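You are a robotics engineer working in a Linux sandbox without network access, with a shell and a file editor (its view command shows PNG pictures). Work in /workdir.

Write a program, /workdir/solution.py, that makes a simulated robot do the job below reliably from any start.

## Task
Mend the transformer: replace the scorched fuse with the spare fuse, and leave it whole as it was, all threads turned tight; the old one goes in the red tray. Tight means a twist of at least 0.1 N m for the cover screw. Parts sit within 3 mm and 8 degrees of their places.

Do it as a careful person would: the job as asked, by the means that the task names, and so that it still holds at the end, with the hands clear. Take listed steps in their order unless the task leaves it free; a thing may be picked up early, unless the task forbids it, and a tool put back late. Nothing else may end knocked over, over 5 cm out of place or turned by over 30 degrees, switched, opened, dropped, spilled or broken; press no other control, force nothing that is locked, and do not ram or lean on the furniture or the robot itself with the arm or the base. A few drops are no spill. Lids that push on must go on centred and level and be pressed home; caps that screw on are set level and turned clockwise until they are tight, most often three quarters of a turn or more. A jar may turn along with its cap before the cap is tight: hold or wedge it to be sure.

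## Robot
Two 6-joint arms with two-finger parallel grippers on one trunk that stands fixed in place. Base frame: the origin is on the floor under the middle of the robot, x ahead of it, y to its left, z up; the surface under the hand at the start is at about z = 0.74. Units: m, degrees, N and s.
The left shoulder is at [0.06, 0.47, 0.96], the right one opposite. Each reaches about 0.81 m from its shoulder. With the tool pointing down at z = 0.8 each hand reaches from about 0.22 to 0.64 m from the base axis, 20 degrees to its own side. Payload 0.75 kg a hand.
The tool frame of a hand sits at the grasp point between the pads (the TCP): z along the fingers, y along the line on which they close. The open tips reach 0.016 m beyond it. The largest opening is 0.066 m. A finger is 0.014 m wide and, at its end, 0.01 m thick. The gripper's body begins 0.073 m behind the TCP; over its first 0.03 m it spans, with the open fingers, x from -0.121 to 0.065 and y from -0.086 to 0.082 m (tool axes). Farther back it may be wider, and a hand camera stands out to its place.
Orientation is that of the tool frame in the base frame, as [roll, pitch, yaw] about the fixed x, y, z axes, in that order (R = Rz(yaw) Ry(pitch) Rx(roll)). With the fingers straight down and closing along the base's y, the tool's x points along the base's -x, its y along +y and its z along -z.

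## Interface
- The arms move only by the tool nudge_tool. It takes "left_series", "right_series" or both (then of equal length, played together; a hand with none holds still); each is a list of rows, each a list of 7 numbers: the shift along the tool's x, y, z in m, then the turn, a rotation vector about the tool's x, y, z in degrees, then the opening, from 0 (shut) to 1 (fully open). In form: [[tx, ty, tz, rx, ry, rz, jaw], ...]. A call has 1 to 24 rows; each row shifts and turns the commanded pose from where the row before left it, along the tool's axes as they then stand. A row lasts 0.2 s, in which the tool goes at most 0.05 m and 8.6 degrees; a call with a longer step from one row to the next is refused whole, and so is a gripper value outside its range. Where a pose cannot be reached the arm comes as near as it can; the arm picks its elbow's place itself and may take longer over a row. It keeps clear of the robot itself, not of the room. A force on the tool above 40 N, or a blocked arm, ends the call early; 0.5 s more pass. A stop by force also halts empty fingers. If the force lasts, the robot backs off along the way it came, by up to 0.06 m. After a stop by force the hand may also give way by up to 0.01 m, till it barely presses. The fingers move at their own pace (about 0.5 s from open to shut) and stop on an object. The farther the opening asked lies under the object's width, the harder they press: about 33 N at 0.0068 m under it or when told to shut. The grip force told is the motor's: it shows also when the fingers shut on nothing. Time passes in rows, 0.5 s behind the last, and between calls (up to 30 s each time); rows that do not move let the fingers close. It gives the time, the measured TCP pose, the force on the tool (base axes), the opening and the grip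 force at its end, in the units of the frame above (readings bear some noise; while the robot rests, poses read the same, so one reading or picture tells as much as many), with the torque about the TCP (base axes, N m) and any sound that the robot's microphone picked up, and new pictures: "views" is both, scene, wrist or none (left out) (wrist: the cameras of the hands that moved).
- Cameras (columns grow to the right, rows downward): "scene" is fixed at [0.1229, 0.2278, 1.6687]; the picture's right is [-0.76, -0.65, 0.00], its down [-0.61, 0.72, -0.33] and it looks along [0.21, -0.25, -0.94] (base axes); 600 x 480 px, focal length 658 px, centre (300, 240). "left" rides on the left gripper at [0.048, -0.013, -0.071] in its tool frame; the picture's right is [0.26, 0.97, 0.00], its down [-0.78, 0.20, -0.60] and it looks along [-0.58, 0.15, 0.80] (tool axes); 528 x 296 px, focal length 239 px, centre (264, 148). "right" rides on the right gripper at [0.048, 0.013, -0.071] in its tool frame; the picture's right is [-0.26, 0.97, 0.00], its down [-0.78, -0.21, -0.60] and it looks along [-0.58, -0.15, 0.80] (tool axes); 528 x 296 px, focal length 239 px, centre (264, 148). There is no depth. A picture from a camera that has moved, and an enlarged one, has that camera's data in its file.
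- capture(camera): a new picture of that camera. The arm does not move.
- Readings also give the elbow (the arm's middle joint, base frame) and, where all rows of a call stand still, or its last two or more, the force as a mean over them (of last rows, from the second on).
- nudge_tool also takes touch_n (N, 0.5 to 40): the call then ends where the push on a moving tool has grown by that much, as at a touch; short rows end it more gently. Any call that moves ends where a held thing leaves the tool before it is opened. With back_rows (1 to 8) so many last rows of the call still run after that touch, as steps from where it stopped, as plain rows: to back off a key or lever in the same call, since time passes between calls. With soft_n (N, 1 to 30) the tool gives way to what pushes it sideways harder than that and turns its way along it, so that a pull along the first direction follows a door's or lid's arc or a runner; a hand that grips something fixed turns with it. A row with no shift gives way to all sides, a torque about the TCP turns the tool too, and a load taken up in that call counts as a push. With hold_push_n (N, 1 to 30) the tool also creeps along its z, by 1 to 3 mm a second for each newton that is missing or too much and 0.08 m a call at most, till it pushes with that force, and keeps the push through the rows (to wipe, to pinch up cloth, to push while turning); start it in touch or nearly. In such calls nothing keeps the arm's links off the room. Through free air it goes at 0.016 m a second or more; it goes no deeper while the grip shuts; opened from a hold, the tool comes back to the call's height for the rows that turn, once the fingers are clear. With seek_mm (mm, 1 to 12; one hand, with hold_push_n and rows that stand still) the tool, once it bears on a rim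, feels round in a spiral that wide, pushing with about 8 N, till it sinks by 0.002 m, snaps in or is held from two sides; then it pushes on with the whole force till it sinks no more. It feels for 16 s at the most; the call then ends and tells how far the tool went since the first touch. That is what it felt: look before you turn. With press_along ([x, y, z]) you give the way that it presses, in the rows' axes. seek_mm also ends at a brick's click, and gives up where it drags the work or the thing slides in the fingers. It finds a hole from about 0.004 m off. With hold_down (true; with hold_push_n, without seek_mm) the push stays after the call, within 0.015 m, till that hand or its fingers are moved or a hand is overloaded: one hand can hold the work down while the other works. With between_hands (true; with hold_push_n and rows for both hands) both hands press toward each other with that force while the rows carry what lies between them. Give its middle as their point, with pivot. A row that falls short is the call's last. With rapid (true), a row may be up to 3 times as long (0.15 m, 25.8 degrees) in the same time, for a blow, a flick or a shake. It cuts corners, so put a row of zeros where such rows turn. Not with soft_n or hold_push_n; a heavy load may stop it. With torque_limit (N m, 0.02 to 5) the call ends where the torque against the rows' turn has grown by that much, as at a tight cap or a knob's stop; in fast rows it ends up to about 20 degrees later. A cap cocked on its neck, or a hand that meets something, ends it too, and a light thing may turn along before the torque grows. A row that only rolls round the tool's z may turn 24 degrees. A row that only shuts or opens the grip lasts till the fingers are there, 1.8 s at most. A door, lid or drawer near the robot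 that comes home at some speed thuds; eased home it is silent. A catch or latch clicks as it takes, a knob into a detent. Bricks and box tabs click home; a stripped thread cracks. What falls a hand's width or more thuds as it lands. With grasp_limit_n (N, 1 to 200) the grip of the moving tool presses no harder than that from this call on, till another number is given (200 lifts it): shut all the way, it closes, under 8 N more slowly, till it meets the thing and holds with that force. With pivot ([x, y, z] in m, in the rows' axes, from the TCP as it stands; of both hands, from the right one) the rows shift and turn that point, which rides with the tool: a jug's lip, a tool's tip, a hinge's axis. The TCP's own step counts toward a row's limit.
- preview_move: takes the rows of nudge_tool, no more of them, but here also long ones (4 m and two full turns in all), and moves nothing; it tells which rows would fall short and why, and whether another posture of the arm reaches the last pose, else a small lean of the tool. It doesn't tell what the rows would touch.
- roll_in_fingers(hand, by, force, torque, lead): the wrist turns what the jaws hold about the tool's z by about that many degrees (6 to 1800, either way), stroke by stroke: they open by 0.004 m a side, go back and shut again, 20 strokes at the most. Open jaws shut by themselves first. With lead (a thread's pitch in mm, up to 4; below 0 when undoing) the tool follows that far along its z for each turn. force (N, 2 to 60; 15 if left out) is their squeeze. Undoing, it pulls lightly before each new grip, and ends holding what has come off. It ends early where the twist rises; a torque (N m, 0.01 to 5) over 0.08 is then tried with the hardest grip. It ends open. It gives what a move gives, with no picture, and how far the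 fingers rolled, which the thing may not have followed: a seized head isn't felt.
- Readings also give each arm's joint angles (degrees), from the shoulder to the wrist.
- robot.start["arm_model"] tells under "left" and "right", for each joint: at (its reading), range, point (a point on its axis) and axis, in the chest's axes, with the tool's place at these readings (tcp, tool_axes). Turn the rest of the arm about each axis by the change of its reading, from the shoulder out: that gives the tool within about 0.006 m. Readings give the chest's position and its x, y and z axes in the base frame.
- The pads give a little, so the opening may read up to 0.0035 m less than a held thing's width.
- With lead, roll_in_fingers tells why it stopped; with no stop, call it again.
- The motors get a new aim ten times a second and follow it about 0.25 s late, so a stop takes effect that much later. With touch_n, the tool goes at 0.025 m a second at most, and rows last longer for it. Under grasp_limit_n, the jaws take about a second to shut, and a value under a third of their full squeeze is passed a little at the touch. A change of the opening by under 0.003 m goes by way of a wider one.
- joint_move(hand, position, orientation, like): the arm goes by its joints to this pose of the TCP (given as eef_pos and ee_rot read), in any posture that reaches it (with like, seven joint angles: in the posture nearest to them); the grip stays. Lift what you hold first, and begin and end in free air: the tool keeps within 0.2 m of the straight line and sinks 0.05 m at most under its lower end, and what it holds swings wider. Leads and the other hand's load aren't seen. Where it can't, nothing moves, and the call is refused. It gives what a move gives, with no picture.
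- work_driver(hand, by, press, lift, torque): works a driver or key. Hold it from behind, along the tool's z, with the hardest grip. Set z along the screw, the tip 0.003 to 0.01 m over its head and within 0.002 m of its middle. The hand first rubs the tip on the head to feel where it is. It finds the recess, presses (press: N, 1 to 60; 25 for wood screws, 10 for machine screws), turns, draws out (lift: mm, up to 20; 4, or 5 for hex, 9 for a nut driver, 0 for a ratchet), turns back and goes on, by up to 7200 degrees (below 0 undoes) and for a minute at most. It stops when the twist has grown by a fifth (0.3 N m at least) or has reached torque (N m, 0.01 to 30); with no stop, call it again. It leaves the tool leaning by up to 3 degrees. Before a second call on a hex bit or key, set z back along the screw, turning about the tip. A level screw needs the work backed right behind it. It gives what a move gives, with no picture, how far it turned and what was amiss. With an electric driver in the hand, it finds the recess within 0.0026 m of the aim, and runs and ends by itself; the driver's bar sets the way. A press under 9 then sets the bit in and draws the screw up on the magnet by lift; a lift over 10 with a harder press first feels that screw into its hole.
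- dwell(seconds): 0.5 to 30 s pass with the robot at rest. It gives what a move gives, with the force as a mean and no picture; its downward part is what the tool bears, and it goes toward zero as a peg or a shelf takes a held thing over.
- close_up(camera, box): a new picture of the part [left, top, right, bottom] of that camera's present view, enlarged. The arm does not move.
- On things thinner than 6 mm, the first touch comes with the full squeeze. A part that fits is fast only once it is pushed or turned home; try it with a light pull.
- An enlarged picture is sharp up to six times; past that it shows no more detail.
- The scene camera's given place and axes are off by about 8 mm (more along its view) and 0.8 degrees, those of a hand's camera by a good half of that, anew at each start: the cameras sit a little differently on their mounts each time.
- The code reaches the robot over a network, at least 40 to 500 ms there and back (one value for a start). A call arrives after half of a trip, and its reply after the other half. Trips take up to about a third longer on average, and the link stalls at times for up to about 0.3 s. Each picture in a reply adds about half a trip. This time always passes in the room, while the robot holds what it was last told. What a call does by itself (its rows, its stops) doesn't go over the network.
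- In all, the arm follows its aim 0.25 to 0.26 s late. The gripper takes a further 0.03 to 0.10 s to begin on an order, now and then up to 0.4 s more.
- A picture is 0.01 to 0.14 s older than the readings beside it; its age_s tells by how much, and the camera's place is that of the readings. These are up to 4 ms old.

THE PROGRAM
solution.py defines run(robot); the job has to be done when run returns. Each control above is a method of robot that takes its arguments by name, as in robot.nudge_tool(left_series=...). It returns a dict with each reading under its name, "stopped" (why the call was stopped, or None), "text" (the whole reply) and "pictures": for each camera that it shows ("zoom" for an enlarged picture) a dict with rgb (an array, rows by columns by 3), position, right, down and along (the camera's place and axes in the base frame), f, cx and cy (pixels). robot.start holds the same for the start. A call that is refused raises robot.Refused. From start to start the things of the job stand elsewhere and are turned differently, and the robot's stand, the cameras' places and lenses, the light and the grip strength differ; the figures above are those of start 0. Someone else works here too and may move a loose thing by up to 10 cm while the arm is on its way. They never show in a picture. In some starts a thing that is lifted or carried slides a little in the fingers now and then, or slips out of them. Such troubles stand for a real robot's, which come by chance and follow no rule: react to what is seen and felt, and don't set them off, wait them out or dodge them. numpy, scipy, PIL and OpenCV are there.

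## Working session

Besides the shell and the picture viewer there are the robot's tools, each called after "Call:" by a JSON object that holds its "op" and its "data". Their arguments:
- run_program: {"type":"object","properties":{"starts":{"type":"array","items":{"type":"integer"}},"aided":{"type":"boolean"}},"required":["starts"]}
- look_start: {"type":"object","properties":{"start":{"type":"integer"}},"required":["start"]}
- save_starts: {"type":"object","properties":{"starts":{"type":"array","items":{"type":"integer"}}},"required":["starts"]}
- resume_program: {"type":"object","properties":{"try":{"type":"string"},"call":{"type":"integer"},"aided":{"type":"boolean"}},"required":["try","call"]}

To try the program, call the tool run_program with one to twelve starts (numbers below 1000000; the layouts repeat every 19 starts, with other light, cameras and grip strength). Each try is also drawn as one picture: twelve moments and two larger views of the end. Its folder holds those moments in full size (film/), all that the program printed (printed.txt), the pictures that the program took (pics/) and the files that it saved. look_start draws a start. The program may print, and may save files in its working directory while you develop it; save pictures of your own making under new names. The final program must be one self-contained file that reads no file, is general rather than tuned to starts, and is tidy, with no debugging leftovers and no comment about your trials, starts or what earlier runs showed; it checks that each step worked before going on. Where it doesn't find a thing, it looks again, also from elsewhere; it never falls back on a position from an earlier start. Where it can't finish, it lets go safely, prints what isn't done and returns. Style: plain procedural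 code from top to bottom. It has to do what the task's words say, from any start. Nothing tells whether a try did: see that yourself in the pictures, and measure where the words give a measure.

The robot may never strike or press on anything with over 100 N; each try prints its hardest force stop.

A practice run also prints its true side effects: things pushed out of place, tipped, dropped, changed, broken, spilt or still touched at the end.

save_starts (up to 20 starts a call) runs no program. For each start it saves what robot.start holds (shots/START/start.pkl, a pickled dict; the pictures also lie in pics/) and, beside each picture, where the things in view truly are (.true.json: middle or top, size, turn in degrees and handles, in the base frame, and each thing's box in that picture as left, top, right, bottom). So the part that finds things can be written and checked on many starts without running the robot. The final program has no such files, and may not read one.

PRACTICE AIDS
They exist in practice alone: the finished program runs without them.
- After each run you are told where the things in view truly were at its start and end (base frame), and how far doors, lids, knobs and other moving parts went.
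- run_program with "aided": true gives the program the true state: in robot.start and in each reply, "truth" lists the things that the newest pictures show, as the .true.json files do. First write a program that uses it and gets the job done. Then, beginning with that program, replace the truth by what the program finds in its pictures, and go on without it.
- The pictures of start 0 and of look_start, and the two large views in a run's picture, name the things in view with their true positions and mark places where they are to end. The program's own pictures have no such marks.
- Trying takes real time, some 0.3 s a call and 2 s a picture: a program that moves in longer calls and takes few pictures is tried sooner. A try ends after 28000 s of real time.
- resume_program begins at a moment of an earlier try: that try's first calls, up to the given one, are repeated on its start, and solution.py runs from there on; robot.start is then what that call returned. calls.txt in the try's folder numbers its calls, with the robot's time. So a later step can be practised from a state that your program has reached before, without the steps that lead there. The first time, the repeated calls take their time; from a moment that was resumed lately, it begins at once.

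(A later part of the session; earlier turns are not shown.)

```bash
cd /workdir; sed -n 620,1230p solution.py
```

```text
    """Draw the thing that the fingers bear on away from the trunk; returns the shift made. The soft arm trails
    under the load, so its aim runs ahead and is taken back in the end."""
    start, aimed = tool(hand), 0.0

    def slide(length):
        T = tool(hand)
        play(hand, [(inv(T) @ B, S["jaw"][hand]) for B in between(T, shift(length) @ T, 2.5 * MM)], **options)
        return length

    for _ in range(5):
        left = distance - gap(start, tool(hand))[0]
        if left > 3 * MM:
            aimed += slide(min(left, 0.015))
    made = gap(start, tool(hand))[:2]
    slide(0.7 * (made[0] - aimed))
    S["drawn"][name] = S["drawn"].get(name, 0.0) + made[0]
    return shift(*made)


def hand_view(hand, picture=None):
    picture = picture or S["robot"].capture(camera=hand)["pictures"][hand]
    return make_view(picture, tool(hand) @ S["mount"][hand], tool(hand), width(hand))


def close_view(hand, point, size):
    """An enlarged picture about a point, at least size (m) high."""
    C = at(inv(tool(hand) @ S["mount"][hand]), point)
    lens = S["lens"][hand]
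    full = np.array([lens["cx"], lens["cy"]])
    half = full * np.clip(size / 2 * lens["f"] / C[2] / full[1], 1 / 6, 1)
    middle = np.clip(pixels(lens, C), half, 2 * full - half)
    box = [int(round(b)) for b in (*(middle - half), *(middle + half))]
    return hand_view(hand, S["robot"].close_up(camera=hand, box=box)["pictures"]["zoom"])


def straighten(hand, X):
    """X is the seen pose of a thing that stands level: put its lean down to the wrist's zero errors."""
    before, axes = tool(hand), jacobian(hand)[3:5, 3:5]
    error = np.cross(X[:3, 2], [0, 0, 1])[:2]
    S["zero"][hand][3:5] += np.linalg.solve(axes.T @ axes + 0.01 * np.eye(2), axes.T @ error)
    S["skew"][hand] = jacobian(hand) @ S["zero"][hand]
    X = tool(hand) @ inv(before) @ X
    return level(X[:2, 3], X[2, 3], heading(X))


def locate(view, model, guess, radius, tilt=1.0, heave=4 * MM):
    """Search round the guess, then fit; a weak fit is tried again from places nearby.
    Returns the pose and the share of its edges found."""
    def best(starts):
        spread = [max(radius, 4 * MM)] * 2 + [heave, tilt, tilt, 4]
        return max((fit([view], model, X, spread) for X in starts), key=lambda f: f[1])

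    X, share = best([search(view, model, guess, radius, (-4, 0, 4))[0], guess])
    if share < 0.8:
        near = level(X[:2, 3], guess[2, 3], heading(guess))
        Y, better = best([near @ shift(x * MM, 0, z * heave) for x in (-5, 0, 5) for z in (-1.2, 0, 1.2)])
        if better > share + 0.05:
            X, share = Y, better
    return X, share


# ---------------------------------------------------------------- keeping clear of things

# Boxes round each thing, in its own frame: x from, x to, half the width, height above the table
BOXES = {"base": [(-0.068, 0.096, 0.029, 0.06)],
         "cover": [(-0.066, 0.066, 0.027, 0.062)],
         "tray": [(-0.055, 0.055, 0.04, 0.024)],
         "rest": [(-0.028, 0.063, 0.02, 0.03)],
         "stand": [(-0.04, 0.04, 0.04, 0.066), (-0.022, 0.022, 0.022, 0.215)],
         "spare": [(-0.019, 0.019, 0.006, 0.011)],
         "scorched": [(-0.019, 0.019, 0.006, 0.011)]}
OUTLINE = np.array([(-121, -25), (-121, 25), (-30, 86), (30, 86), (65, 35), (65, -35), (30, -86), (-30, -86)]) * MM
BODY = np.array([[*scale * (a + t * (b - a)), -z] for a, b in zip(OUTLINE, np.roll(OUTLINE, 1, 0)) for t in (0, 0.33, 0.67)
                 for scale, z in ((0.6, 0.073), (1, 0.073), (1, 0.12), (1, 0.17))])
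FINGERS = np.vstack([finger_tip(0.026, side, length) for side in (1, -1) for length in (30, 60)])
COVER_RIM = np.array([[x, y, -55] for x in np.linspace(-66, 66, 7) for y in (-27, 0, 27)]) * MM
NOTHING = np.zeros((0, 3))
# Balls round one side of the shut gripper that the robot keeps off its trunk (centre, radius); two ride on the finger
BALLS = np.array([[1, 5, 10, 34], [0, 6, -45, 54], [3, 42, -102, 70], [-118, 10, -115, 31], [55, 0, -92, 37]]) * MM


def room(points, ignore=()):
    """The least distance from the points to the things on the table."""
    least = 1.0
    for name, X in S["place"].items():
        if name not in ignore:
            x, y, z = at(inv(level(X[:2, 3], TABLE, heading(X))), points).T
            for x0, x1, half, top in BOXES[name]:
                out = np.c_[np.maximum(x0 - x, x - x1), abs(y) - half, z - top]
                least = min(least, (norm(out.clip(0), axis=1) + out.max(1).clip(None, 0)).min())
    return least


def footprint(name):
    """Points round a thing, at the height of the table."""
    X = S["place"][name]
    outline = [[x, y, 0] for x0, x1, half, _ in BOXES[name] for x in np.linspace(x0, x1, 5) for y in (half, -half)]
    return at(level(X[:2, 3], TABLE, heading(X)), outline)


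def trunk_room(hand, T, opening=AJAR):
    """How far the gripper stays from where the robot would stop it at the front or the top of its trunk."""
    balls = BALLS + np.outer([1, 1, 0, 0, 0], [0, 0.033 * opening, 0, 0])
    balls = np.r_[balls, balls * [1, -1, 1, 1]]
    out = at(advanced(T, -S["skew"][hand]), balls[:, :3])[:, [0, 2]] - S["trunk"]
    return (norm(out.clip(0), axis=1) - balls[:, 3]).min()


def shortfall(hand, name, grips, ignore):
    """How far to draw a thing away from the trunk so that the hand has room at these (pose, opening) pairs."""
    distance, most = 0.0, 0.035 - S["drawn"].get(name, 0.0)
    while (distance < most and min(trunk_room(hand, shift(distance) @ T, opening) for T, opening in grips) < 0.012
           and room(footprint(name) + [distance, 0, 0], ignore) > 0.006):
        distance += 1 * MM
    return distance


def arm_points(hand, T, load=NOTHING):
    """Points on the gripper, on its load and under the forearm."""
    wrist, root = at(T, [0, 0, -0.2]), shoulder(hand)
    along = unit(wrist - root)
    bend = np.sqrt(max(0.0, 0.306 ** 2 - (stretch(hand, T) / 2) ** 2))
    elbow = (wrist + root) / 2 + bend * unit([0, 0, 1] - along[2] * along)
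    forearm = wrist + np.linspace(0, 1, 8)[:, None] * (elbow - wrist) - [0, 0, 0.04]
    return np.r_[at(T, np.r_[BODY, FINGERS, load]), forearm]


def ease(hand, T, ignore=()):
    """The hand's room at a pose, less a toll for a stretched arm and a wound-up wrist; below 0 it is no use."""
    reach, roll = stretch(hand, T), abs(wrist_roll(hand, T))
    if reach > 0.592 or roll > 150:
        return -reach - roll / 1000
    space = min(room(arm_points(hand, T), ignore), trunk_room(hand, T), 0.04)
    return space - 0.4 * max(0.0, reach - 0.555) - roll * 3e-5


def best_grip(hand, name, grip, ignore=()):
    """The grip (the tool's pose in the thing's frame) or its half-turned twin, whichever comes easier."""
    return max((grip, turn(z=180) @ grip), key=lambda G: ease(hand, S["place"][name] @ G, (name, *ignore)))


def fuse_grip(pitch=0):
    """Fingers across the fuse's middle; a pitch leans the wrist back along the fuse for more reach."""
    return DOWN @ turn(y=-pitch) @ shift(-pitch * 0.22 * MM, 0, -11.5 * MM)


COVER_GRIP = shift(z=-3 * MM) @ DOWN


def free_spots(hand):
    """Points in the hand's reach on the strip of table that the things stand on, and the strip's limits."""
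    xs = np.concatenate([footprint(name)[:, 0] for name in ("base", "tray", "rest")])
    near, far = np.clip(min(xs), 0.21, 0.31), max(xs)
    grid = np.array([(x, y) for x in np.arange(max(near + 0.02, 0.26), far - 0.02, 0.01) for y in np.arange(-0.5, 0.5, 0.015)])
    reach = norm(grid - shoulder(hand)[:2], axis=1)
    return grid[(reach > 0.25) & (reach < 0.59)], near, far


def detour(xy):
    """A toll for a spot that is far from the base or behind the screwdriver."""
    base, stand = (S["place"][name][:2, 3] for name in ("base", "stand"))
    return 0.05 * norm(xy - base) + 0.15 * max(0.0, 0.15 - norm(np.linspace(base, xy, 8) - stand, axis=1).min())


def parking_place(hand, grip):
    """Where to stand the cover: with room round it, close to the base, and out of the way of the fuses
    and of the rest, should that have to be drawn away from the trunk."""
    spots, near, far = free_spots(hand)
    tray, options = S["place"]["tray"][:2, 3], []
    drawn = [max(0.0, 0.26 - S["place"]["rest"][0, 3]) * (S["where"]["spare"] == "rest"), 0, 0]
    for xy in spots:
        if room(np.array([[*xy, TABLE]]), ["cover"]) < 0.035:
            continue
        for swing in range(-90, 91, 15):
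            X = level(xy, TABLE + 55 * MM, heading(S["place"]["cover"]) + swing)
            rim = at(X, COVER_RIM)
            if near - 0.005 < rim[:, 0].min() and rim[:, 0].max() < far + 0.01:
                toll = detour(xy) + 0.06 * max(0.0, 0.25 - norm(xy - tray)) + 3e-5 * abs(swing)
                space = min(room(rim, ["cover"]), room(rim - drawn, set(S["place"]) - {"rest"}), 0.045)
                options.append((space - toll, toll, X))
    options.sort(key=lambda option: -option[0])
    rated = [(min(score, ease(hand, X @ grip, ["cover"]) + 0.005 - toll), X) for score, toll, X in options[:1000]]
    if not rated:
        raise Failed("there is no room to put the cover down")
    return max(rated, key=lambda option: option[0])[1]


def relay_place(hand, other, pitch, name):
    """Where a fuse can lie for one hand to take it upright and the other at the pitch: (ease, pose)."""
    best = (-9.0, None)
    for xy in free_spots(hand)[0]:
        toll = detour(xy) + 0.5 * max(0.0, 0.055 - room(np.array([[*xy, TABLE]]), [name]))
        if 0.04 - toll > best[0] and norm(xy - shoulder(other)[:2]) < 0.7:
            for swing in (0, 30, -30):
                X = level(xy, TABLE + 5.3 * MM, bearing(other, xy) + 180 + swing)
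                score = ease(other, X @ fuse_grip(pitch), [name])
                if score - toll > best[0]:
                    score = min(score, max(ease(hand, X @ turn(z=flip) @ fuse_grip(), [name]) for flip in (0, 180)))
                    best = max(best, (score - toll, X), key=lambda option: option[0])
    return best


def release_pose(hand, held):
    """The easiest pose from which a fuse, held so, drops well inside the tray: (ease, pose)."""
    tray, options = S["place"]["tray"], []
    for x, y in [(x, y) for x in (0, -0.022, 0.022) for y in (0, -0.01, 0.01)]:
        point = at(tray, [x, y, 6 * MM])
        for roll in (0, -30, 30, -60, 60):
            for limit in (0.56, 0.575, 0.588):
                upright = level(point[:2], point[2], bearing(hand, point) + 180 - roll) @ DOWN
                T = within_reach(hand, upright, limit - 0.01) @ shift(*-held[:3, 3])
                options.append((ease(hand, T, ["tray", "scorched"]) - 0.3 * np.hypot(x, y) - 2e-4 * lean(T), T))
    return max(options, key=lambda option: option[0])


def viewpoint(hand, point):
    """A pose from which the hand's camera sees the point beyond the shut fingers."""
    poses = [level(point[:2], point[2], bearing(hand, point) + 180 - roll) @ DOWN @ turn(y=-pitch) @ shift(0.02, 0, -0.17)
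             for pitch in range(0, 46, 5) for roll in (0, -30, 30, -60, 60)]
    return max(poses, key=lambda T: ease(hand, T) - 2e-4 * lean(T))


def past_trunk(T, point):
    """The pose, swung outward about a point on the table until the trunk does not hide that from the camera."""
    for angle in range(0, 41, 2):
        swung = shift(*point) @ turn(y=angle) @ shift(*-point) @ T
        if at(swung, [0.048, 0, -0.071])[0] + point[0] > 0.41:
            break
    return swung


def raised(T, z):
    return shift(z=max(0.0, z - T[2, 3])) @ T


def crossing(hand, A, B):
    """Poses from A, over the hand, to B, with the wrist turning the way that its range allows."""
    roll = reading(hand, "joint angles")[6] * (1 if hand == "right" else -1)
    roll += wrap(wrist_roll(hand, A) - roll)
    swing = bearing(hand, B[:3, 3]) - bearing(hand, A[:3, 3]) + roll - wrist_roll(hand, B)
    first, last = (gap(level(T[:2, 3], T[2, 3], heading(T)) @ DOWN, T) for T in (A, B))
    poses = []
    for t in np.linspace(0, 1, int(max(norm(B[:3, 3] - A[:3, 3]) / 0.038, abs(swing) / 7.5)) + 2):
        p = A[:3, 3] + t * (B[:3, 3] - A[:3, 3])
        upright = level(p[:2], p[2], heading(A) + t * swing) @ DOWN
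        poses.append(within_reach(hand, advanced(upright, first + t * (last - first)), 0.588))
    return poses


def travel(hand, goal, opening=None, load=NOTHING, ignore=(), make_way=True):
    """Up, across and down to the goal, no higher than the things on the way make it needful.
    The other hand is first sent out of the way."""
    if S["at work"] - {hand} and make_way:
        stand_by(HANDS[hand == "left"])
    S["at work"].add(hand)
    routes = []
    for z in np.arange(0.80, 1.03, 0.02):
        route = crossing(hand, raised(tool(hand), z), raised(goal, z))
        space = min(min(room(arm_points(hand, T, load), ignore), trunk_room(hand, T, OPEN) + 0.015) for T in route)
        routes.append((min(space, 0.025) - 0.03 * z, route))
        if space >= 0.025:
            break
    route = max(routes, key=lambda option: option[0])[1]
    if norm(route[-1][:3, 3] - goal[:3, 3]) < MM:
        route = route[:-1]
    if move(hand, within_reach(hand, goal, 0.594), opening, via=route):
        raise Failed(f"the {hand} arm was stopped on its way: {S['now']['stopped']}")


def stand_by(hand):
    if hand in S["at work"]:
        point = np.array([0.25, 0.36 if hand == "left" else -0.36])
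        travel(hand, level(point, 1.05, bearing(hand, point) + 180) @ DOWN, make_way=False)
        S["at work"].remove(hand)


def clear_hands():
    for hand in HANDS:
        stand_by(hand)



# ---------------------------------------------------------------- keeping track of the things

def scene_view():
    picture = S["robot"].capture(camera="scene")["pictures"]["scene"]
    axes = Rotation.from_matrix(np.c_[picture["right"], picture["down"], picture["along"]]).as_matrix()
    return make_view(picture, frame(axes, picture["position"]))


def remember(name, X):
    """Note a thing's place; the base goes with a seated cover, and the spare with its rest.
    If the base turns out to face the other way, so does the cover that came off it."""
    if name == "base" and abs(wrap(heading(X) - heading(S["place"]["base"]))) > 90:
        S["place"]["cover"] = S["place"]["cover"] @ turn(z=180)
    S["place"][name] = X
    if name == "cover" and S["where"]["cover"] == "base":
        S["place"]["base"] = X
    if name == "rest" and S["where"]["spare"] == "rest":
        S["place"]["spare"] = X
    return X


def recognise(name, views):
    """Note where the views show the thing; False if they do not."""
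    seen = [sighting for view in views for sighting in sightings(view, name)]
    if name in FUSES:
        seen = [(score, X) for score, X in seen if room(X[None, :3, 3], [*FUSES, "rest"]) > 0]
    score, X = max(seen, key=lambda s: s[0], default=(0.0, None))
    if score < 0.5:
        return False
    middle = np.mean([Y[:3, 3] for s, Y in seen if s > 0.7 * score and norm(Y[:2, 3] - X[:2, 3]) < 0.06], 0)
    yaw, period = heading(X), THINGS[name]["period"]
    if name in S["place"]:
        yaw += period * round((heading(S["place"][name]) - yaw) / period)
    remember(name, level(middle[:2], middle[2], yaw))
    return True


OVERVIEWS = ((0.3, 1.08, 22, (0.32, 0.12)), (0.36, 1.02, 30, (0.42, 0.2)))


def overview(x, z, pitch, ys):
    """Views of the whole table from the fixed camera and from every free hand."""
    clear_hands()
    views = [scene_view()]
    for hand in [hand for hand in HANDS if hand not in S["load"]]:
        shots = []
        for y in ys:
            pose = shift(x, y if hand == "left" else -y, z) @ turn(y=pitch) @ turn(z=180) @ DOWN
            travel(hand, within_reach(hand, pose), OPEN)
            shots.append((S["robot"].capture(camera=hand)["pictures"][hand], tool(hand)))
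        if hand not in S["mount"]:
            pictures = [S["robot"].start["pictures"][hand]] + [picture for picture, _ in shots]
            mount, share = max((calibrate(some, hand, width(hand)) for some in (pictures, pictures[1:2], pictures[2:])),
                               key=lambda f: round(f[1], 1))
            if share < 0.7:
                raise Failed(f"the {hand} camera does not show the fingertips clearly")
            S["mount"][hand] = mount
        views += [make_view(picture, T @ S["mount"][hand], T, width(hand)) for picture, T in shots]
        stand_by(hand)
    return views


def survey(names):
    """Look the table over until all these things are found."""
    for sweep in OVERVIEWS:
        views = overview(*sweep)
        names = [name for name in names if not recognise(name, views)]
        if not names:
            return
    raise Failed("cannot find the " + " or the ".join(names))


def approach(hand, name, grip):
    """Bring the open hand over the thing, following it if it has been moved."""
    for height, back in ((0.1, 0.04), (0.14, 0.07), (0.08, 0.01), (0.12, 0.09)):
        before = S["place"][name]
        pose = past_trunk(shift(z=height) @ before @ grip @ shift(x=back), before[:3, 3])
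        travel(hand, within_reach(hand, pose), OPEN)
        if not recognise(name, [hand_view(hand)]):
            survey([name])
        elif norm(S["place"][name][:2, 3] - before[:2, 3]) < 0.05:
            return
    raise Failed(f"cannot get a good look at the {name}")


def pinpoint(hand, name, model, radius, view=None, square_up=False, heave=4 * MM):
    """Fix the pose of a thing from close by. With square_up it also serves as a level for the wrist."""
    X, share = locate(view or hand_view(hand), model, S["place"][name], radius, 3.0 if square_up else 0.5, heave)
    if share < (0.47 if radius > 0.006 else 0.3):
        raise Failed(f"the {name} is not where it was")
    return remember(name, straighten(hand, X) if square_up else level(X[:2, 3], X[2, 3], heading(X)))


def look_at_tray(hand):
    """Find the tray from close by, following it if it has been moved; returns the view."""
    for _ in range(4):
        before = S["place"]["tray"][:3, 3]
        travel(hand, viewpoint(hand, before), ignore=FUSES)
        view = hand_view(hand)
        if not recognise("tray", [view]):
            survey(["tray"])
        elif norm(S["place"]["tray"][:2, 3] - before[:2]) < 0.05:
            return view
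    raise Failed("cannot get a good look at the tray")


def tray_filled(view):
    """Whether a patch of the tray's floor as large as a good part of a fuse is not red."""
    floor = np.array([[x, y, -19] for x in range(-48, 49, 2) for y in range(-33, 34, 2)]) * MM
    uv = project(view, at(S["place"]["tray"], floor))
    colour = sample(view["colour"], uv[in_sight(view, uv)])
    redness = colour[:, 0] / colour[:, 1].clip(0.02)
    return 4 * (redness < 0.62 * np.median(redness)).sum() > 50


def head_edges(view, X, model):
    points, normals = silhouette(view, inv(view["camera"]) @ X, model[0], 3.0)
    seen = in_sight(view, project(view, at(X, points)))
    return points[seen], normals[seen], np.tile([1, 0], (seen.sum(), 1))


def find_head(hand, cover, rise, loose):
    """An enlarged view of the screw's head, its pose there, and how far it lies from the cover's middle
    if taken to stand this high. A loose screw, out of its thread, may lean."""
    view = close_view(hand, at(cover, [0, 0, rise]), 0.036)
    grid = np.arange(-9, 10, 3) * MM
    spread = [3 * MM, 3 * MM, 4 * MM, *[12 if loose else 0.1] * 2, 0.1]
    fits = [fit([view], HEAD, cover @ shift(x, y, rise), spread, (5, 3, 2, 2), head_edges)
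            for x in grid for y in grid if np.hypot(x, y) < 10 * MM]
    X, share = max(fits, key=lambda f: f[1])
    if share < 0.4:
        raise Failed("the cover screw is not to be seen")
    head = ground(view, project(view, at(X, [0, 0, 3 * MM])), cover[2, 3] + rise + 3 * MM)
    return view, X, at(inv(cover), head)[:2]


def cross_angle(view, X):
    """The angle of the cross in the screw's head against the cover, from 0 to 90 degrees."""
    angles = np.radians(np.arange(0, 360, 3))
    star = np.array([[[r * np.cos(a), r * np.sin(a), 4 * MM] for a in angles] for r in np.arange(1.2, 2.9, 0.4) * MM])
    best = (-9.0, 0)
    for x in np.linspace(-0.6, 0.6, 5) * MM:
        for y in np.linspace(-0.6, 0.6, 5) * MM:
            light = np.log(sample(view["traits"], project(view, at(X, star + [x, y, 0])))[..., 1] + 0.05).mean(0)
            depth = np.minimum(np.roll(light, 11), np.roll(light, -11)) - light
            arms = sum(np.roll(depth, k) for k in (-2, -1, 0, 1, 2)).reshape(4, 30).mean(0)
            best = max(best, (arms.max(), 3 * arms.argmax()))
    return best[1]


def inspect_screw(hand, rise):
    """Look at the screw from along the cover. Returns how high its head stands if it is upright,
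    and how far it leans out if it stands as high as expected."""
    grip = best_grip(hand, "cover", COVER_GRIP, ["base"])
    travel(hand, within_reach(hand, S["place"]["cover"] @ shift(z=0.045) @ grip @ shift(x=0.045), 0.588), OPEN)
    cover = pinpoint(hand, "cover", COVER, 0.012, square_up=True)
    view, _, offset = find_head(hand, cover, rise + 0.8 * MM, rise > 4 * MM)
    ray = np.r_[offset, rise + 3.8 * MM] - at(inv(cover), view["camera"][:3, 3])
    height = rise - ray[2] * (offset @ ray[:2]) / (ray[:2] @ ray[:2])
    return height, offset


# ---------------------------------------------------------------- the cover screw

STILL = np.eye(4)
PITCH, THREAD = 1 * MM, 6 * MM  # the lead of a turn, and how far the screw goes into its post
TIGHT = 0.1  # N m


def over_screw(hand, roll, height=0.0):
    """The fingertips at this height above the cover, round the screw, with the wrist at this angle."""
    point = S["place"]["cover"][:3, 3]
    return level(point[:2], point[2] + TIPS + height, 180 + bearing(hand, point) - roll) @ DOWN


def stroke_range(hand):
    """The wrist angles between which the gripper swings clear of the screwdriver."""
    rolls = np.arange(-160, 161, 10)
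    space = np.array([min(0.045, room(arm_points(hand, over_screw(hand, r)), ["cover", "base"])) for r in rolls])
    options = [(space[i:i + n + 1].min() + 1e-3 * n - 2e-5 * abs(rolls[i] + 5 * n), rolls[i], rolls[i + n])
               for n in (24, 21, 15, 12) for i in range(len(rolls) - n)]
    return max(options)[1:]


def spin(degrees, opening, step=22, start=STILL):
    n = int(np.ceil(abs(degrees) / step))
    return [(start @ turn(z=degrees * k / n), opening) for k in range(1, n + 1)]


def sight_screw(hand):
    """Place the cover's middle by the screw's head, and note the angle of its cross.
    Returns how far the head has moved since the last look, both against the cover and against the table."""
    place = S["place"]["cover"][:2, 3]
    cover = pinpoint(hand, "cover", COVER, 0.006, heave=0.01 * MM)
    view, X, offset = find_head(hand, cover, S["rise"], S["rise"] > 4 * MM)
    remember("cover", cover @ shift(*offset))
    before, S["offset"], S["cross"] = S.get("offset", offset), offset, cross_angle(view, X)
    return min(norm(offset - before), norm(S["place"]["cover"][:2, 3] - place))


def come_to_screw(hand, roll):
    """Bring the hand over the screw and set the open fingertips on the cover, since touch tells its height best."""
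    travel(hand, over_screw(hand, roll, 0.045), OPEN)
    pinpoint(hand, "cover", COVER, 0.012, square_up=True, heave=1 * MM)
    move(hand, over_screw(hand, roll, 0.02), AJAR)
    sight_screw(hand)
    move(hand, over_screw(hand, roll, 5 * MM), step=0.01)
    play(hand, [(STILL, AJAR)] * 9, hold_push_n=2)
    error = tool(hand)[2, 3] - over_screw(hand, roll)[2, 3]
    remember("cover", shift(z=np.clip(error, -5 * MM, 5 * MM)) @ S["place"]["cover"])
    play(hand, [(shift(z=-0.014), AJAR), (shift(z=-0.028), AJAR)])
    S["slack"][hand][1] = -SLACK[1] / 2
    sight_screw(hand)


def grip_head(hand, roll):
    """Lower the fingertips round the head to just above the cover and shut them; False if they miss."""
    goal = over_screw(hand, roll, 1 * MM + max(0.0, S["rise"] - 2 * MM) / 3)
    settle(hand, shift(z=9 * MM) @ goal, 2 * MM, 2)
    for k in range(4):
        creep(hand, goal, take_up=1.0 if k == 0 else 0.5)
        miss = -gap(tool(hand), goal)
        if norm(miss[:2]) < (1.2 if S["rise"] > 5 * MM else 2) * MM and (miss[2] < 0.5 * MM or push(hand) > 9):
            break
    if norm(miss[:2]) > 4 * MM or miss[2] > 2.5 * MM:
        return False
    play(hand, [(STILL, 0.3), (STILL, 0.2), (STILL, SHUT)])
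    return 7.5 * MM < width(hand) < 13 * MM


def wrench(hand, roll, degrees, step=22, **options):
    """Turn the screw once by the wrist (clockwise above 0), let go and wind back. Returns how far the
    fingers turned with the head between them, and whether the twist stopped them."""
    gripped = grip_head(hand, roll)
    before, stopped, turned = heading(tool(hand)), None, 0.0
    if gripped:
        stopped = play(hand, [(STILL, SHUT)] * 2 + spin(degrees, SHUT, step), hold_push_n=5, **options)
        turned = degrees / 2 + wrap(before - heading(tool(hand)) - degrees / 2)
    held = gripped and width(hand) > 7.5 * MM
    eased, lifted = shift(z=-0.5 * MM * max(0.0, push(hand))), shift(z=-0.028)
    release = [(eased, S["jaw"][hand]), (eased, AJAR), (eased, AJAR), (lifted, AJAR)]
    if play(hand, release + spin(-turned, AJAR, start=lifted)):
        set_jaws(hand, AJAR)
        travel(hand, over_screw(hand, roll, 0.028))
    S["slack"][hand][1] = -SLACK[1] / 2
    return turned * held, held and "torque" in (stopped or "")


def stroke(hand, roll, degrees, step=22, **options):
    """One turn of the wrist and a look at what it did. Returns how far the fingers turned,
    how far the screw's cross stayed behind them, and whether the twist stopped them."""
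    cross, rise = S["cross"], S["rise"]
    turned, felt = wrench(hand, roll, degrees, step, **options)
    S["tipped"] = sight_screw(hand) > 3 * MM and rise > 4 * MM
    lag = abs(wrap(4 * (cross - S["cross"] - turned))) / 4
    if lag < 20:
        S["rise"] = np.clip(rise - turned / 360 * PITCH, 0, THREAD)
    return abs(turned), lag, felt


def draw_out_transformer(hand):
    """If the transformer stands too near the trunk for the hand, draw it a little away by its screw."""
    for _ in range(2):
        X = S["place"]["cover"]
        grips = [(X @ COVER_GRIP, OPEN)] + [(X @ turn(z=flip) @ SEAT @ fuse_grip(), AJAR) for flip in (0, 180)]
        distance = shortfall(hand, "base", grips, ["cover", "base"])
        if distance < 5 * MM:
            return
        roll = np.clip(wrist_roll(hand, shift(*X[:3, 3]) @ DOWN), -135, 135)
        come_to_screw(hand, roll)
        if grip_head(hand, roll):
            remember("cover", drag(hand, "base", distance) @ S["place"]["cover"])
        set_jaws(hand, AJAR)
        inspect_screw(hand, S["rise"])


def loosen_screw(hand):
    """Undo the screw until it is out of its thread; it stays standing in the cover's hole."""
    approach(hand, "cover", best_grip(hand, "cover", COVER_GRIP, ["base"]))
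    height, _ = inspect_screw(hand, S["rise"])
    S.setdefault("facing", heading(S["place"]["cover"]))
    if abs(height - S["rise"]) > 3.5 * MM:
        S["rise"] = np.clip(height, 0, THREAD - 1 * MM)
    draw_out_transformer(hand)
    low, high = stroke_range(hand)
    come_to_screw(hand, high)
    left = max(THREAD - S["rise"], 2 * MM) / PITCH * 360 + 400
    for _ in range(5000 // (high - low)):
        turned, lag, _ = stroke(hand, high, low - high)
        left -= turned * (lag < 20)
        if left < 0 or S["tipped"]:
            height, offset = inspect_screw(hand, THREAD)
            if norm(offset) > 3 * MM if S["tipped"] else height > THREAD - 1.5 * MM:
                S["rise"] = THREAD
                return
            come_to_screw(hand, high)
    S["rise"] = min(S["rise"], THREAD - 1 * MM)
    raise Failed("the cover screw does not come loose")


def tighten_screw(hand):
    """Run the screw in until at least the twist asked for is felt, it turns no more and its head is down."""
    approach(hand, "cover", best_grip(hand, "cover", COVER_GRIP, ["base"]))
    if S["rise"] > 4 * MM and norm(inspect_screw(hand, S["rise"])[1]) > 3 * MM:
        S["rise"] = THREAD
        close_transformer(hand)
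    low, high = stroke_range(hand)
    come_to_screw(hand, low)
    running, felt, twist_limit = True, False, 0.13
    for _ in range(32):
        if running and S["rise"] > 1.2 * MM:
            turned, lag, _ = stroke(hand, low, high - low)
            running = S["rise"] > 3 * MM or (turned > 0 and lag < 20)
        elif not felt:
            turned, lag, felt = stroke(hand, low, 130, step=5.5, torque_limit=twist_limit)
            if lag > 20:
                twist_limit = max(TIGHT, twist_limit - 0.015)
        else:
            turned, lag, _ = stroke(hand, low, 45, step=4)
            if turned > 40 and lag > 30:
                break
            felt = turned < 40 or lag > 8
        if S["tipped"]:
            raise Failed("the cover screw seems to have tipped over")
    else:
        raise Failed("the cover screw does not get tight")
    S["rise"] = np.clip(inspect_screw(hand, 0.0)[0], 0, THREAD)
    if S["rise"] > 3.5 * MM:
        raise Failed("the cover screw sticks before it is down")
```

```bash
cd /workdir; sed -n 1230,1851p solution.py
```

```text
        raise Failed("the cover screw sticks before it is down")


# ---------------------------------------------------------------- the cover

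CLAMP = 0.66  # the full squeeze on the cover, yet too wide to catch the screw should the cover slip


def rise_by(hand, height, opening=None):
    """Straight up, as far as the arm allows."""
    move(hand, within_reach(hand, shift(z=height) @ tool(hand), 0.594), opening, step=0.015)


def gripping(hand):
    least, most = (48, 58) if S["load"][hand][0] == "cover" else (7, 13)
    return least * MM < width(hand) < most * MM


def check_grip(hand):
    if not gripping(hand):
        raise Failed(f"the {S['load'][hand][0]} slipped out of the fingers")


def take_load(hand, name, X):
    """Note that the fingers have shut on the thing at the pose X; they square it and centre it."""
    held = inv(tool(hand)) @ X
    x, y = unit(held[:3, 0] * [1, 0, 1]), [0, np.sign(held[1, 1]), 0]
    S["load"][hand] = (name, frame(np.c_[x, y, np.cross(x, y)], held[:3, 3] * [1, 0, 1]))
    S["origin"][name], S["where"][name] = S["where"][name], "hand"


def cover_in_hand(hand):
    """The cover's pose in the tool's frame, looked up anew in case it has slid or swung."""
    check_grip(hand)
    view, guess = hand_view(hand), tool(hand) @ S["load"][hand][1]
    spread = [0.3 * MM, 0.5 * MM, 3 * MM, 1, 5, 1.5]
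    X, share = fit([view], COVER, guess, spread)
    if share < 0.7:
        X, share = max((fit([view], COVER, guess @ shift(z=-slide * MM) @ turn(y=swing), spread)
                        for slide in (-4, 0, 4, 8, 12) for swing in range(-24, 25, 6)), key=lambda f: f[1])
    if share > 0.5:
        S["load"][hand] = ("cover", inv(tool(hand)) @ X)
    return S["load"][hand][1]


def cover_grip(hand):
    """The grip that suits both the cover where it is and its place on the base."""
    return max((COVER_GRIP, turn(z=180) @ COVER_GRIP),
               key=lambda G: min(ease(hand, S["place"][name] @ G, ["cover", "base"]) for name in ("cover", "base")))


def grip_cover(hand):
    """Shut the fingers across the cover's middle; returns its pose."""
    approach(hand, "cover", cover_grip(hand))
    grip = cover_grip(hand)
    travel(hand, S["place"]["cover"] @ shift(z=0.05) @ grip, OPEN)
    X = pinpoint(hand, "cover", COVER, 0.012, square_up=True)
    settle(hand, X @ shift(z=0.028) @ grip, 1.5 * MM)
    X = pinpoint(hand, "cover", COVER, 0.004)
    move(hand, X @ shift(z=2 * MM) @ grip, step=0.012)
    sink(hand, X @ grip, 1.5 * MM, 3)
    X = pinpoint(hand, "cover", COVER, 0.004)
    play(hand, [(STILL, 0.85), (STILL, CLAMP)])
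    return X


def take_cover(hand):
    take_load(hand, "cover", grip_cover(hand))
    S.setdefault("seat height", (tool(hand) @ cover_in_hand(hand))[2, 3])
    rise_by(hand, 0.03)
    check_grip(hand)
    rise_by(hand, 0.037)
    cover_in_hand(hand)


def cover_offset(hand, X):
    """Where the middle of the held cover is, seen from the pose X."""
    check_grip(hand)
    return (inv(X) @ tool(hand) @ S["load"][hand][1])[:3, 3]


def carry_cover(hand, X):
    """Carry the cover over the pose X and lower it most of the way."""
    held = S["load"][hand][1]
    travel(hand, X @ shift(z=0.075) @ inv(held), load=at(held, COVER_RIM), ignore=["cover"])
    held = cover_in_hand(hand)
    settle(hand, X @ shift(z=0.064) @ inv(held), 1.5 * MM)
    for z in (0.045, 0.03, 0.018):
        stopped = move(hand, X @ shift(z=z) @ inv(held), step=0.005, touch_n=20)
        held = cover_in_hand(hand)
        if lean(tool(hand) @ held) > 4 or (stopped and cover_offset(hand, X)[2] > z + 5 * MM):
            raise Failed("the cover meets something on its way down")


def press_cover(hand, X):
    """Lower the cover until it bears; returns how high above the pose X that is."""
    play(hand, [(STILL, CLAMP)] * 10, hold_push_n=4)
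    play(hand, [(STILL, CLAMP)] * 4, hold_push_n=1)
    cover_in_hand(hand)
    return cover_offset(hand, X)[2]


def release_cover(hand, where):
    X = tool(hand) @ S["load"].pop(hand)[1]
    play(hand, [(STILL, 0.85), (STILL, OPEN)])
    S["where"]["cover"] = where
    remember("cover", level(X[:2, 3], X[2, 3], heading(X)))
    rise_by(hand, 0.045)
    pinpoint(hand, "cover", COVER, 0.012)


def park_cover(hand):
    """Stand the held cover on the table; if the base turns out to hang under it, take both back."""
    spot = parking_place(hand, inv(S["load"][hand][1]))
    spot[2, 3] = S["seat height"] - 5 * MM
    carry_cover(hand, spot)
    if press_cover(hand, spot) < 7 * MM or S["origin"]["cover"] == "table":
        return release_cover(hand, "table")
    rise_by(hand, 0.05)
    carry_cover(hand, S["place"]["base"])
    press_cover(hand, S["place"]["base"])
    release_cover(hand, "base")
    S["rise"] = THREAD - 2 * MM
    raise Failed("the cover cannot be put down")


def open_transformer(hand):
    """Undo the screw, lift the cover with the loose screw in it, and stand it on the table."""
    if S["where"]["cover"] == "base":
        if S["rise"] < THREAD:
            loosen_screw(hand)
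        take_cover(hand)
        park_cover(hand)


def hover(hand, X):
    """Hold the cover over the pose X, with the tip of the hanging screw just clear of the post."""
    for _ in range(8):
        x, y, z = cover_offset(hand, X)
        goal = X @ shift(z=np.clip(z - 0.5 * MM, 11 * MM, max(12 * MM, z - 3 * MM))) @ inv(S["load"][hand][1])
        if z < 9.8 * MM:
            creep(hand, shift(z=16 * MM - z) @ tool(hand), step=1.5 * MM)
        elif np.hypot(x, y) > 0.7 * MM or z > 13.5 * MM or lean(inv(goal) @ tool(hand)) > 1.5:
            creep(hand, goal, step=1 * MM)
        else:
            break


def screw_in_hand(hand, rise):
    """How far the screw's head lies from the middle of the held cover, if taken to stand this high."""
    return find_head(hand, tool(hand) @ S["load"][hand][1], rise, rise > 0)[2]


def seat_cover(hand, X):
    """Lower the cover so that it slides over the base and the screw's tip drops into the post. If the cover
    hangs on an edge, or the tip lands beside the bore and the screw leans, raise it for another go."""
    for nudge in ((0, 0), (0, 0), (0, 1), (0, -1), (1, 0), (-1, 0)):
        aim = X @ shift(*np.array(nudge) * MM)
        if cover_offset(hand, X)[2] < 9.8 * MM:
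            creep(hand, shift(z=17 * MM - cover_offset(hand, X)[2]) @ tool(hand), step=1.5 * MM)
        hanging = screw_in_hand(hand, 0.0)
        hover(hand, aim @ shift(*-hanging))
        for _ in range(2):
            if cover_offset(hand, X)[2] > 4.8 * MM:
                creep(hand, aim @ shift(z=3.5 * MM) @ inv(S["load"][hand][1]), step=1 * MM)
        if lean(tool(hand) @ cover_in_hand(hand)) > 2.2 or cover_offset(hand, X)[2] > 5.5 * MM:
            continue
        leaning = screw_in_hand(hand, THREAD - cover_offset(hand, X)[2])
        if norm(leaning) < 3 * MM and abs(press_cover(hand, X)) < 2.5 * MM:
            leaning = screw_in_hand(hand, THREAD)
            if norm(leaning) < 3 * MM:
                return
    raise Failed("the cover does not go down over the base with its screw in the post")


def close_transformer(hand):
    """Put the cover back. The base is measured from the posture in which the hand will set the cover on it."""
    open_transformer(hand)
    find_base(hand)
    for height in (0.045, 0.018):
        travel(hand, S["place"]["base"] @ shift(z=height) @ cover_grip(hand), OPEN)
        X = pinpoint(hand, "base", BASE, 0.006, square_up=True)
    X, zero = level(X[:2, 3], S["seat height"], heading(X)), S["zero"][hand].copy()
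    take_cover(hand)
    S["zero"][hand] = zero
    carry_cover(hand, X)
    seat_cover(hand, X)
    release_cover(hand, "base")
    S["rise"] = THREAD


def turn_back(hand):
    """The loose transformer may have turned along with its screw: slide it round to face as it did."""
    for _ in range(3):
        drift = wrap(2 * (S["facing"] - heading(S["place"]["cover"]))) / 2
        if abs(drift) < 15:
            return
        X = grip_cover(hand)
        play(hand, spin(-drift, CLAMP, 3), hold_push_n=2)
        set_jaws(hand, OPEN)
        rise_by(hand, 0.045)
        remember("cover", X @ turn(z=drift))
        inspect_screw(hand, 0.0)
    raise Failed("the transformer does not turn back")


# ---------------------------------------------------------------- the fuses

HOLDER = placed(BASE, inv(SEAT))  # the base, seen from the fuse's place in it
PITCHES = (0, 10, 20, 30)


def seat_grip(hand):
    """The tool's pose at the clips, in the base's frame."""
    return max((SEAT @ turn(z=flip) @ fuse_grip() for flip in (0, 180)),
               key=lambda G: ease(hand, S["place"]["base"] @ G, ["base", "scorched", "spare"]))


def find_base(hand):
    """Fix the pose of the open base; it shows which end of the transformer is which."""
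    grip = best_grip(hand, "base", COVER_GRIP)
    travel(hand, within_reach(hand, S["place"]["base"] @ shift(z=0.06) @ grip @ shift(x=0.04)), OPEN)
    view = hand_view(hand)
    X, share = max((locate(view, BASE, S["place"]["base"] @ turn(z=flip), 0.02, tilt=2) for flip in (0, 180)),
                   key=lambda f: f[1])
    if share < 0.45:
        survey(["base"])
        approach(hand, "base", seat_grip(hand))
    else:
        remember("base", X)
    travel(hand, S["place"]["base"] @ shift(z=0.05) @ seat_grip(hand), OPEN)
    pinpoint(hand, "base", BASE, 0.008, square_up=True)
    pinpoint(hand, "base", BASE, 0.003)


def close_on_fuse(hand, name, model, grip, opening):
    """Come down on the fuse, checking by eye where it lies between the fingers, and shut them."""
    travel(hand, shift(z=0.035) @ S["place"][name] @ grip, opening)
    X = pinpoint(hand, name, model, 0.02)
    settle(hand, shift(z=0.013) @ X @ grip, 1.5 * MM)
    X = pinpoint(hand, name, model, 0.004)
    move(hand, shift(z=2 * MM) @ X @ grip, step=0.012)
    for _ in range(4):
        X = pinpoint(hand, name, model, 0.002, close_view(hand, X[:3, 3], 0.06))
        miss = (inv(X @ grip) @ tool(hand))[:3, 3]
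        if abs(miss[0]) < 1.5 * MM and abs(miss[1]) < 2.5 * MM and miss[2] > -1.5 * MM:
            break
        if "robot's body" in S["now"]["text"]:
            S["trunk"] += [6 * MM, 0]
            raise Failed(f"the trunk keeps the hand from the {name} fuse")
        sink(hand, X @ grip, tries=1)
    play(hand, [(STILL, 0.22), (STILL, SHUT)])
    if not 7 * MM < width(hand) < 11.5 * MM:
        raise Failed(f"the fingers missed the {name} fuse")
    S["ground"][hand] = X[2, 3] - {"table": 5.3, "rest": 24, "clips": 32}[S["where"][name]] * MM
    take_load(hand, name, X @ turn(z=0 if grip[0, 0] > 0 else 180))


def fuse_in_hand(hand, margin=0.0):
    """The fuse's pose in the tool's frame; a new one is taken if it matches the view better by the margin."""
    check_grip(hand)
    name, held = S["load"][hand]
    guess = tool(hand) @ held
    view = close_view(hand, guess[:3, 3], 0.06)
    kept = fit([view], PLAIN_FUSE, guess, [0.2 * MM] * 3 + [0.1, 0.5, 0.5], (2,))[1]
    X, share = max((fit([view], PLAIN_FUSE, guess @ shift(x * MM, 0, z * MM), [3 * MM, 0.4 * MM, 3 * MM, 0.1, 5, 1], (5, 3, 2, 2))
                    for x in range(-12, 13, 4) for z in (0, -3)), key=lambda f: f[1] - 10 * norm(f[0][:3, 3] - guess[:3, 3]))
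    if share >= max(0.75, kept + margin):
        S["load"][hand] = (name, inv(tool(hand)) @ X)
    return S["load"][hand][1]


def pull_fuse(hand, name):
    """Draw a fuse out of the clips, a little at a time, since the light base comes up with it at first."""
    find_base(hand)
    S["place"][name] = S["place"]["base"] @ SEAT
    close_on_fuse(hand, name, THINGS[name]["model"] + HOLDER, inv(SEAT) @ seat_grip(hand) @ shift(z=-MM), AJAR)
    start = tool(hand)
    for _ in range(6):
        rise_by(hand, 0.007)
        if heard("pop"):
            break
    else:
        X, share = locate(hand_view(hand), BASE, S["place"]["base"], 0.012)
        if share < 0.47 or X[2, 3] > S["place"]["base"][2, 3] + 8 * MM:
            move(hand, start, step=0.005, touch_n=20)
            set_jaws(hand, AJAR)
            raise Failed(f"the base comes up with the {name} fuse")
    rise_by(hand, 0.035)
    check_grip(hand)


def find_rest(hand, grip):
    approach(hand, "rest", grip)
    travel(hand, past_trunk(shift(z=0.05) @ S["place"]["rest"] @ grip, S["place"]["rest"][:3, 3]))
    pinpoint(hand, "rest", REST, 0.012, square_up=True)


def draw_out_rest():
    """If the spare lies too near the trunk for a hand, slide its rest a little away under the shut fingertips."""
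    hand = min(HANDS, key=lambda h: stretch(h, S["place"]["rest"] @ DOWN))

    def lacking():
        return shortfall(hand, "rest", [(S["place"]["rest"] @ fuse_grip(), AJAR)], ["rest", "spare"])

    for _ in range(3):
        if lacking() < 5 * MM:
            return
        touches = [shift(38 * MM, 0, TIPS - 12 * MM) @ turn(z=yaw) @ DOWN for yaw in range(0, 360, 30)]
        touch = max(touches, key=lambda G: ease(hand, S["place"]["rest"] @ G, ["rest", "spare"]))
        find_rest(hand, touch)
        distance = lacking()
        settle(hand, shift(z=0.022) @ S["place"]["rest"] @ touch, 2 * MM, opening=0.05)
        move(hand, shift(z=0.004) @ S["place"]["rest"] @ touch, step=0.01)
        play(hand, [(STILL, 0.05)] * 6, hold_push_n=4)
        remember("rest", drag(hand, "rest", distance, hold_push_n=4) @ S["place"]["rest"])
        rise_by(hand, 0.05)
        find_rest(hand, touch)


def pick_fuse(hand, name, pitch):
    """Lift a fuse off its rest or off the table."""
    if S["where"][name] == "rest":
        model = REST
        find_rest(hand, best_grip(hand, "rest", fuse_grip(pitch), ["spare"]))
    else:
        model = PLAIN_FUSE if name == "spare" else SCORCHED
        approach(hand, name, best_grip(hand, name, fuse_grip(pitch)))
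    close_on_fuse(hand, name, model, best_grip(hand, name, fuse_grip(pitch), ["rest"]), AJAR)
    rise_by(hand, 0.04)
    fuse_in_hand(hand)


def take_fuse(hand, name, pitch=0):
    """Pick up a fuse from where it is thought to be. After two misses there, it is looked for elsewhere."""
    try:
        if S["where"][name] == "clips":
            pull_fuse(hand, name)
        else:
            pick_fuse(hand, name, pitch)
    except Failed:
        S["misses"] += hand not in S["load"]
        if S["misses"] == 2:
            regroup()
            home, S["misses"] = S["home"][name], 0
            loose = S["where"][name] == home and recognise(name, overview(*OVERVIEWS[0]))
            S["where"][name] = "table" if loose else home
            remember("rest", S["place"]["rest"])
        raise
    S["misses"] = 0


def lay_fuse(hand, X):
    """Lay the held fuse on the table at the pose X."""
    name, held = S["load"][hand]
    X = max((X @ turn(z=flip) for flip in (0, 180)), key=lambda Y: ease(hand, Y @ inv(held), [name]))
    X[2, 3] = S["ground"][hand] + 5.3 * MM
    travel(hand, shift(z=0.04) @ X @ inv(held), ignore=[name])
    check_grip(hand)
    settle(hand, shift(z=0.018) @ X @ inv(held), 2 * MM)
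    move(hand, shift(z=0.004) @ X @ inv(held), step=0.01)
    play(hand, [(STILL, SHUT)] * 5, hold_push_n=2, press_along=list(tool(hand)[2, :3] * -1))
    play(hand, [(STILL, 0.2), (STILL, NARROW), (STILL, AJAR)])
    S["place"][name], S["where"][name], S["home"][name] = X, "table", "table"
    del S["load"][hand]
    rise_by(hand, 0.05)


def drop_in_tray(hand):
    """Let the old fuse go low inside the tray; False if this hand cannot get there."""
    held = S["load"][hand][1]
    if release_pose(hand, held)[0] < 0:
        return False
    look_at_tray(hand)
    score, T = release_pose(hand, held)
    if score < 0:
        return False
    travel(hand, within_reach(hand, shift(z=0.035) @ T, 0.592), ignore=["scorched"])
    move(hand, T, step=0.012)
    check_grip(hand)
    set_jaws(hand, NARROW, 3)
    S["place"]["scorched"], S["where"]["scorched"] = level(T[:2, 3], TABLE + 5.3 * MM, 0), "table"
    del S["load"][hand]
    rise_by(hand, 0.05, SHUT)
    return True


def bin_old_fuse(hand):
    """Take the old fuse to the tray, by way of the table and the other hand if it must be."""
    if S["where"]["scorched"] != "tray":
        if S["where"]["scorched"] == "table":
            hand, pitch = fetcher("scorched")
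            take_fuse(hand, "scorched", pitch)
        else:
            take_fuse(hand, "scorched")
        if not drop_in_tray(hand):
            other = HANDS[hand == "left"]
            _, spot, pitch = max(((*relay_place(hand, other, p, "scorched"), p) for p in (0, 10, 20)),
                                 key=lambda option: option[0] - 4e-4 * option[2])
            lay_fuse(hand, spot)
            hand = other
            take_fuse(hand, "scorched", pitch)
            if not drop_in_tray(hand):
                raise Failed("the tray is out of reach")
        if not tray_filled(look_at_tray(hand)) and not tray_filled_from_above():
            raise Failed("the scorched fuse is not in the tray")
    S["where"]["scorched"] = "tray"
    S["place"].pop("scorched", None)


def tray_filled_from_above():
    """Look into the tray from other sides, since its near wall hides a strip of its floor."""
    return any(recognise("tray", [view]) and tray_filled(view) for view in overview(*OVERVIEWS[0]))


def ease_at_fuse(hand, name, pitch):
    grip = best_grip(hand, name, fuse_grip(pitch), ["rest"])
    return ease(hand, S["place"][name] @ grip, [name, "rest"])


def fetcher(name):
    """The hand and the pitch with which a fuse is easiest to pick up."""
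    return max(((hand, pitch) for hand in HANDS for pitch in PITCHES),
               key=lambda way: ease_at_fuse(way[0], name, way[1]) - 6e-4 * way[1])


def bring_spare(hand):
    """If the hand cannot take the spare upright where it lies, move it to where it can."""
    if S["where"]["spare"] == "rest":
        draw_out_rest()
    if ease_at_fuse(hand, "spare", 0) > 0.005:
        return
    options = []
    for carrier in HANDS:
        for pitch in PITCHES:
            if ease_at_fuse(carrier, "spare", pitch) > 0:
                score, spot = relay_place(hand, carrier, pitch, "spare")
                options.append((min(score, ease_at_fuse(carrier, "spare", pitch)) - 6e-4 * pitch, carrier, pitch, spot))
    score, carrier, pitch, spot = max(options, key=lambda option: option[0], default=(-1, None, None, None))
    if score < -0.03:
        raise Failed("the spare fuse is out of reach")
    take_fuse(carrier, "spare", pitch)
    lay_fuse(carrier, spot)


def press_in(hand):
    """Set one end of the fuse in its clip, slide it up to the stop, level it and press; True if it snaps."""
    grip = seat_grip(hand) @ shift(z=11.5 * MM) @ DOWN
    travel(hand, S["place"]["base"] @ grip @ shift(z=0.045) @ inv(S["load"][hand][1]), ignore=["spare"])
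    held = fuse_in_hand(hand, 0.15)
    if abs(held[0, 3]) > 3.8 * MM:
        raise Failed("the spare fuse is not held by its middle")
    side = 1 if held[0, 3] > 0 else -1

    def aim(along, height):
        return S["place"]["base"] @ grip @ shift(along * side * MM, 0, height * MM) @ turn(y=-8 * side) @ inv(held)

    def along():
        return (inv(S["place"]["base"] @ grip) @ tool(hand) @ held)[0, 3] * side

    pinpoint(hand, "base", BASE, 0.012)
    settle(hand, aim(3, 30), 2 * MM)
    pinpoint(hand, "base", BASE, 0.004)
    move(hand, aim(3, 16), step=0.008)
    pinpoint(hand, "base", BASE, 0.002)
    sink(hand, aim(3, 11))
    creep(hand, aim(3, 4), step=1.5 * MM)
    snapped = heard("snap")
    for _ in range(4):
        if along() > -1.2 * MM and not snapped:
            creep(hand, aim(-2.2, 3), step=1.5 * MM)
            snapped = heard("snap")
    levelling = [(held @ turn(y=2 * min(k, 4) * side) @ inv(held), SHUT) for k in range(1, 10)]
    for path, force in ((levelling, 8), ([(STILL, SHUT)] * 8, 20), ([(STILL, SHUT)] * 8, 1)):
        play(hand, path, hold_push_n=force)
        snapped = snapped or heard("snap")
    return snapped


def insert_spare(hand):
    if S["where"]["spare"] != "clips":
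        bring_spare(hand)
        find_base(hand)
    zero, S["snapped"] = S["zero"][hand].copy(), False
    take_fuse(hand, "spare")
    S["zero"][hand] = zero
    for _ in range(3):
        if press_in(hand):
            break
        rise_by(hand, 0.02)
    else:
        raise Failed("the spare fuse did not snap in")
    set_jaws(hand, NARROW)
    S["where"]["spare"] = S["home"]["spare"] = "clips"
    del S["load"][hand]
    rise_by(hand, 0.04)
    S["snapped"] = not heard("pop")


def spare_seated(hand):
    """Whether the spare has snapped into the clips and is seen to lie there."""
    if not S["snapped"]:
        return False
    find_base(hand)
    seat = S["place"]["spare"] = S["place"]["base"] @ SEAT
    view = close_view(hand, seat[:3, 3], 0.06)
    X, share = fit([view], PLAIN_FUSE + placed(HOLDER, STILL, outlined=False), seat, [1 * MM] * 3 + [0.1, 5, 5])
    return share > 0.3 and norm(X[:3, 3] - seat[:3, 3]) < 4 * MM


def fit_spare(hand):
    if not spare_seated(hand):
        insert_spare(hand)
        if not spare_seated(hand):
            raise Failed("the spare fuse does not lie in its clips")
    del S["place"]["spare"]


# ---------------------------------------------------------------- the job

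def begin(robot):
    start = robot.start
    S.clear()
    S.update(robot=robot, now=start, model=start["arm_model"], sounds=[], place={}, mount={}, load={}, ground={})
    S.update(rise=0.0, misses=0, snapped=False, trunk=np.array([0.15, 0.814]), drawn={})
    S["lens"] = {hand: {key: start["pictures"][hand][key] for key in ("f", "cx", "cy")} for hand in HANDS}
    S["jaw"] = {hand: OPEN for hand in HANDS}
    for key in ("slack", "zero", "skew"):
        S[key] = {hand: np.zeros(6) for hand in HANDS}
    S["where"] = {"cover": "base", "scorched": "clips", "spare": "rest"}
    S["home"], S["origin"] = dict(S["where"]), {}
    S["at work"] = set(HANDS)


def working_hand():
    """Of the hands that reach the transformer with ease, the one nearer to the spare."""
    reach = {hand: stretch(hand, S["place"]["cover"] @ DOWN) for hand in HANDS}
    able = [hand for hand in HANDS if reach[hand] < 0.535] or [min(HANDS, key=reach.get)]
    return min(able, key=lambda hand: stretch(hand, S["place"]["spare"] @ DOWN))


def find_things(_):
    for hand in HANDS:
        move(hand, within_reach(hand, raised(tool(hand), 1.05)))
    survey(["cover", "tray", "rest", "stand"])
    S["hand"] = working_hand()


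def note_loss(hand):
    """A thing has slipped out of the fingers: back to where it was taken from, or onto what lay under it."""
    name, held = S["load"].pop(hand)
    X = tool(hand) @ held
    if name == "cover" and norm(X[:2, 3] - S["place"]["base"][:2, 3]) < 0.015:
        S["where"][name] = "base"
    elif norm(X[:2, 3] - S["place"][name][:2, 3]) < 0.015:
        S["where"][name] = S["origin"][name]
        return
    else:
        S["where"][name] = "table"
    S["place"][name] = level(X[:2, 3], THINGS[name]["z"], heading(X))


def regroup():
    """After a mishap: put down what is still held and lift the hands clear."""
    for hand in sorted(S["at work"]):
        if hand in S["load"] and not gripping(hand):
            note_loss(hand)
        if hand not in S["load"]:
            set_jaws(hand, max(S["jaw"][hand], AJAR))
        rise_by(hand, 0.045)
        if hand in S["load"] and S["load"][hand][0] == "cover":
            park_cover(hand)
        elif hand in S["load"]:
            lay_fuse(hand, relay_place(hand, hand, 0, S["load"][hand][0])[1])


def attempt(step):
    """Try a step a few times; True once it has passed its checks."""
    for count in range(6):
        try:
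            if count:
                regroup()
            step(S.get("hand"))
            return True
        except (Failed, S["robot"].Refused) as trouble:
            print(f"{step.__name__}: {trouble}")
    return False


def let_go():
    """Lower whatever is still held until it bears, and open the fingers."""
    for hand in list(S["load"]):
        move(hand, shift(z=TABLE + TIPS - tool(hand)[2, 3]) @ tool(hand), step=0.005, touch_n=15)
        set_jaws(hand, OPEN)
        del S["load"][hand]
        rise_by(hand, 0.06)


def withdraw():
    for action in (regroup, let_go, clear_hands):
        try:
            action()
        except (Failed, S["robot"].Refused) as trouble:
            print(f"{action.__name__}: {trouble}")


STEPS = [(find_things, "find the things"),
         (open_transformer, "undo the screw and take the cover off"),
         (bin_old_fuse, "put the scorched fuse in the tray"),
         (fit_spare, "fit the spare fuse"),
         (close_transformer, "put the cover back"),
         (tighten_screw, "tighten the cover screw"),
         (turn_back, "leave the transformer facing as it did")]


def run(robot):
    begin(robot)
    for i, (step, _) in enumerate(STEPS):
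        if not attempt(step):
            print("Not done: " + "; ".join(words for _, words in STEPS[i:]))
            break
    withdraw()
```

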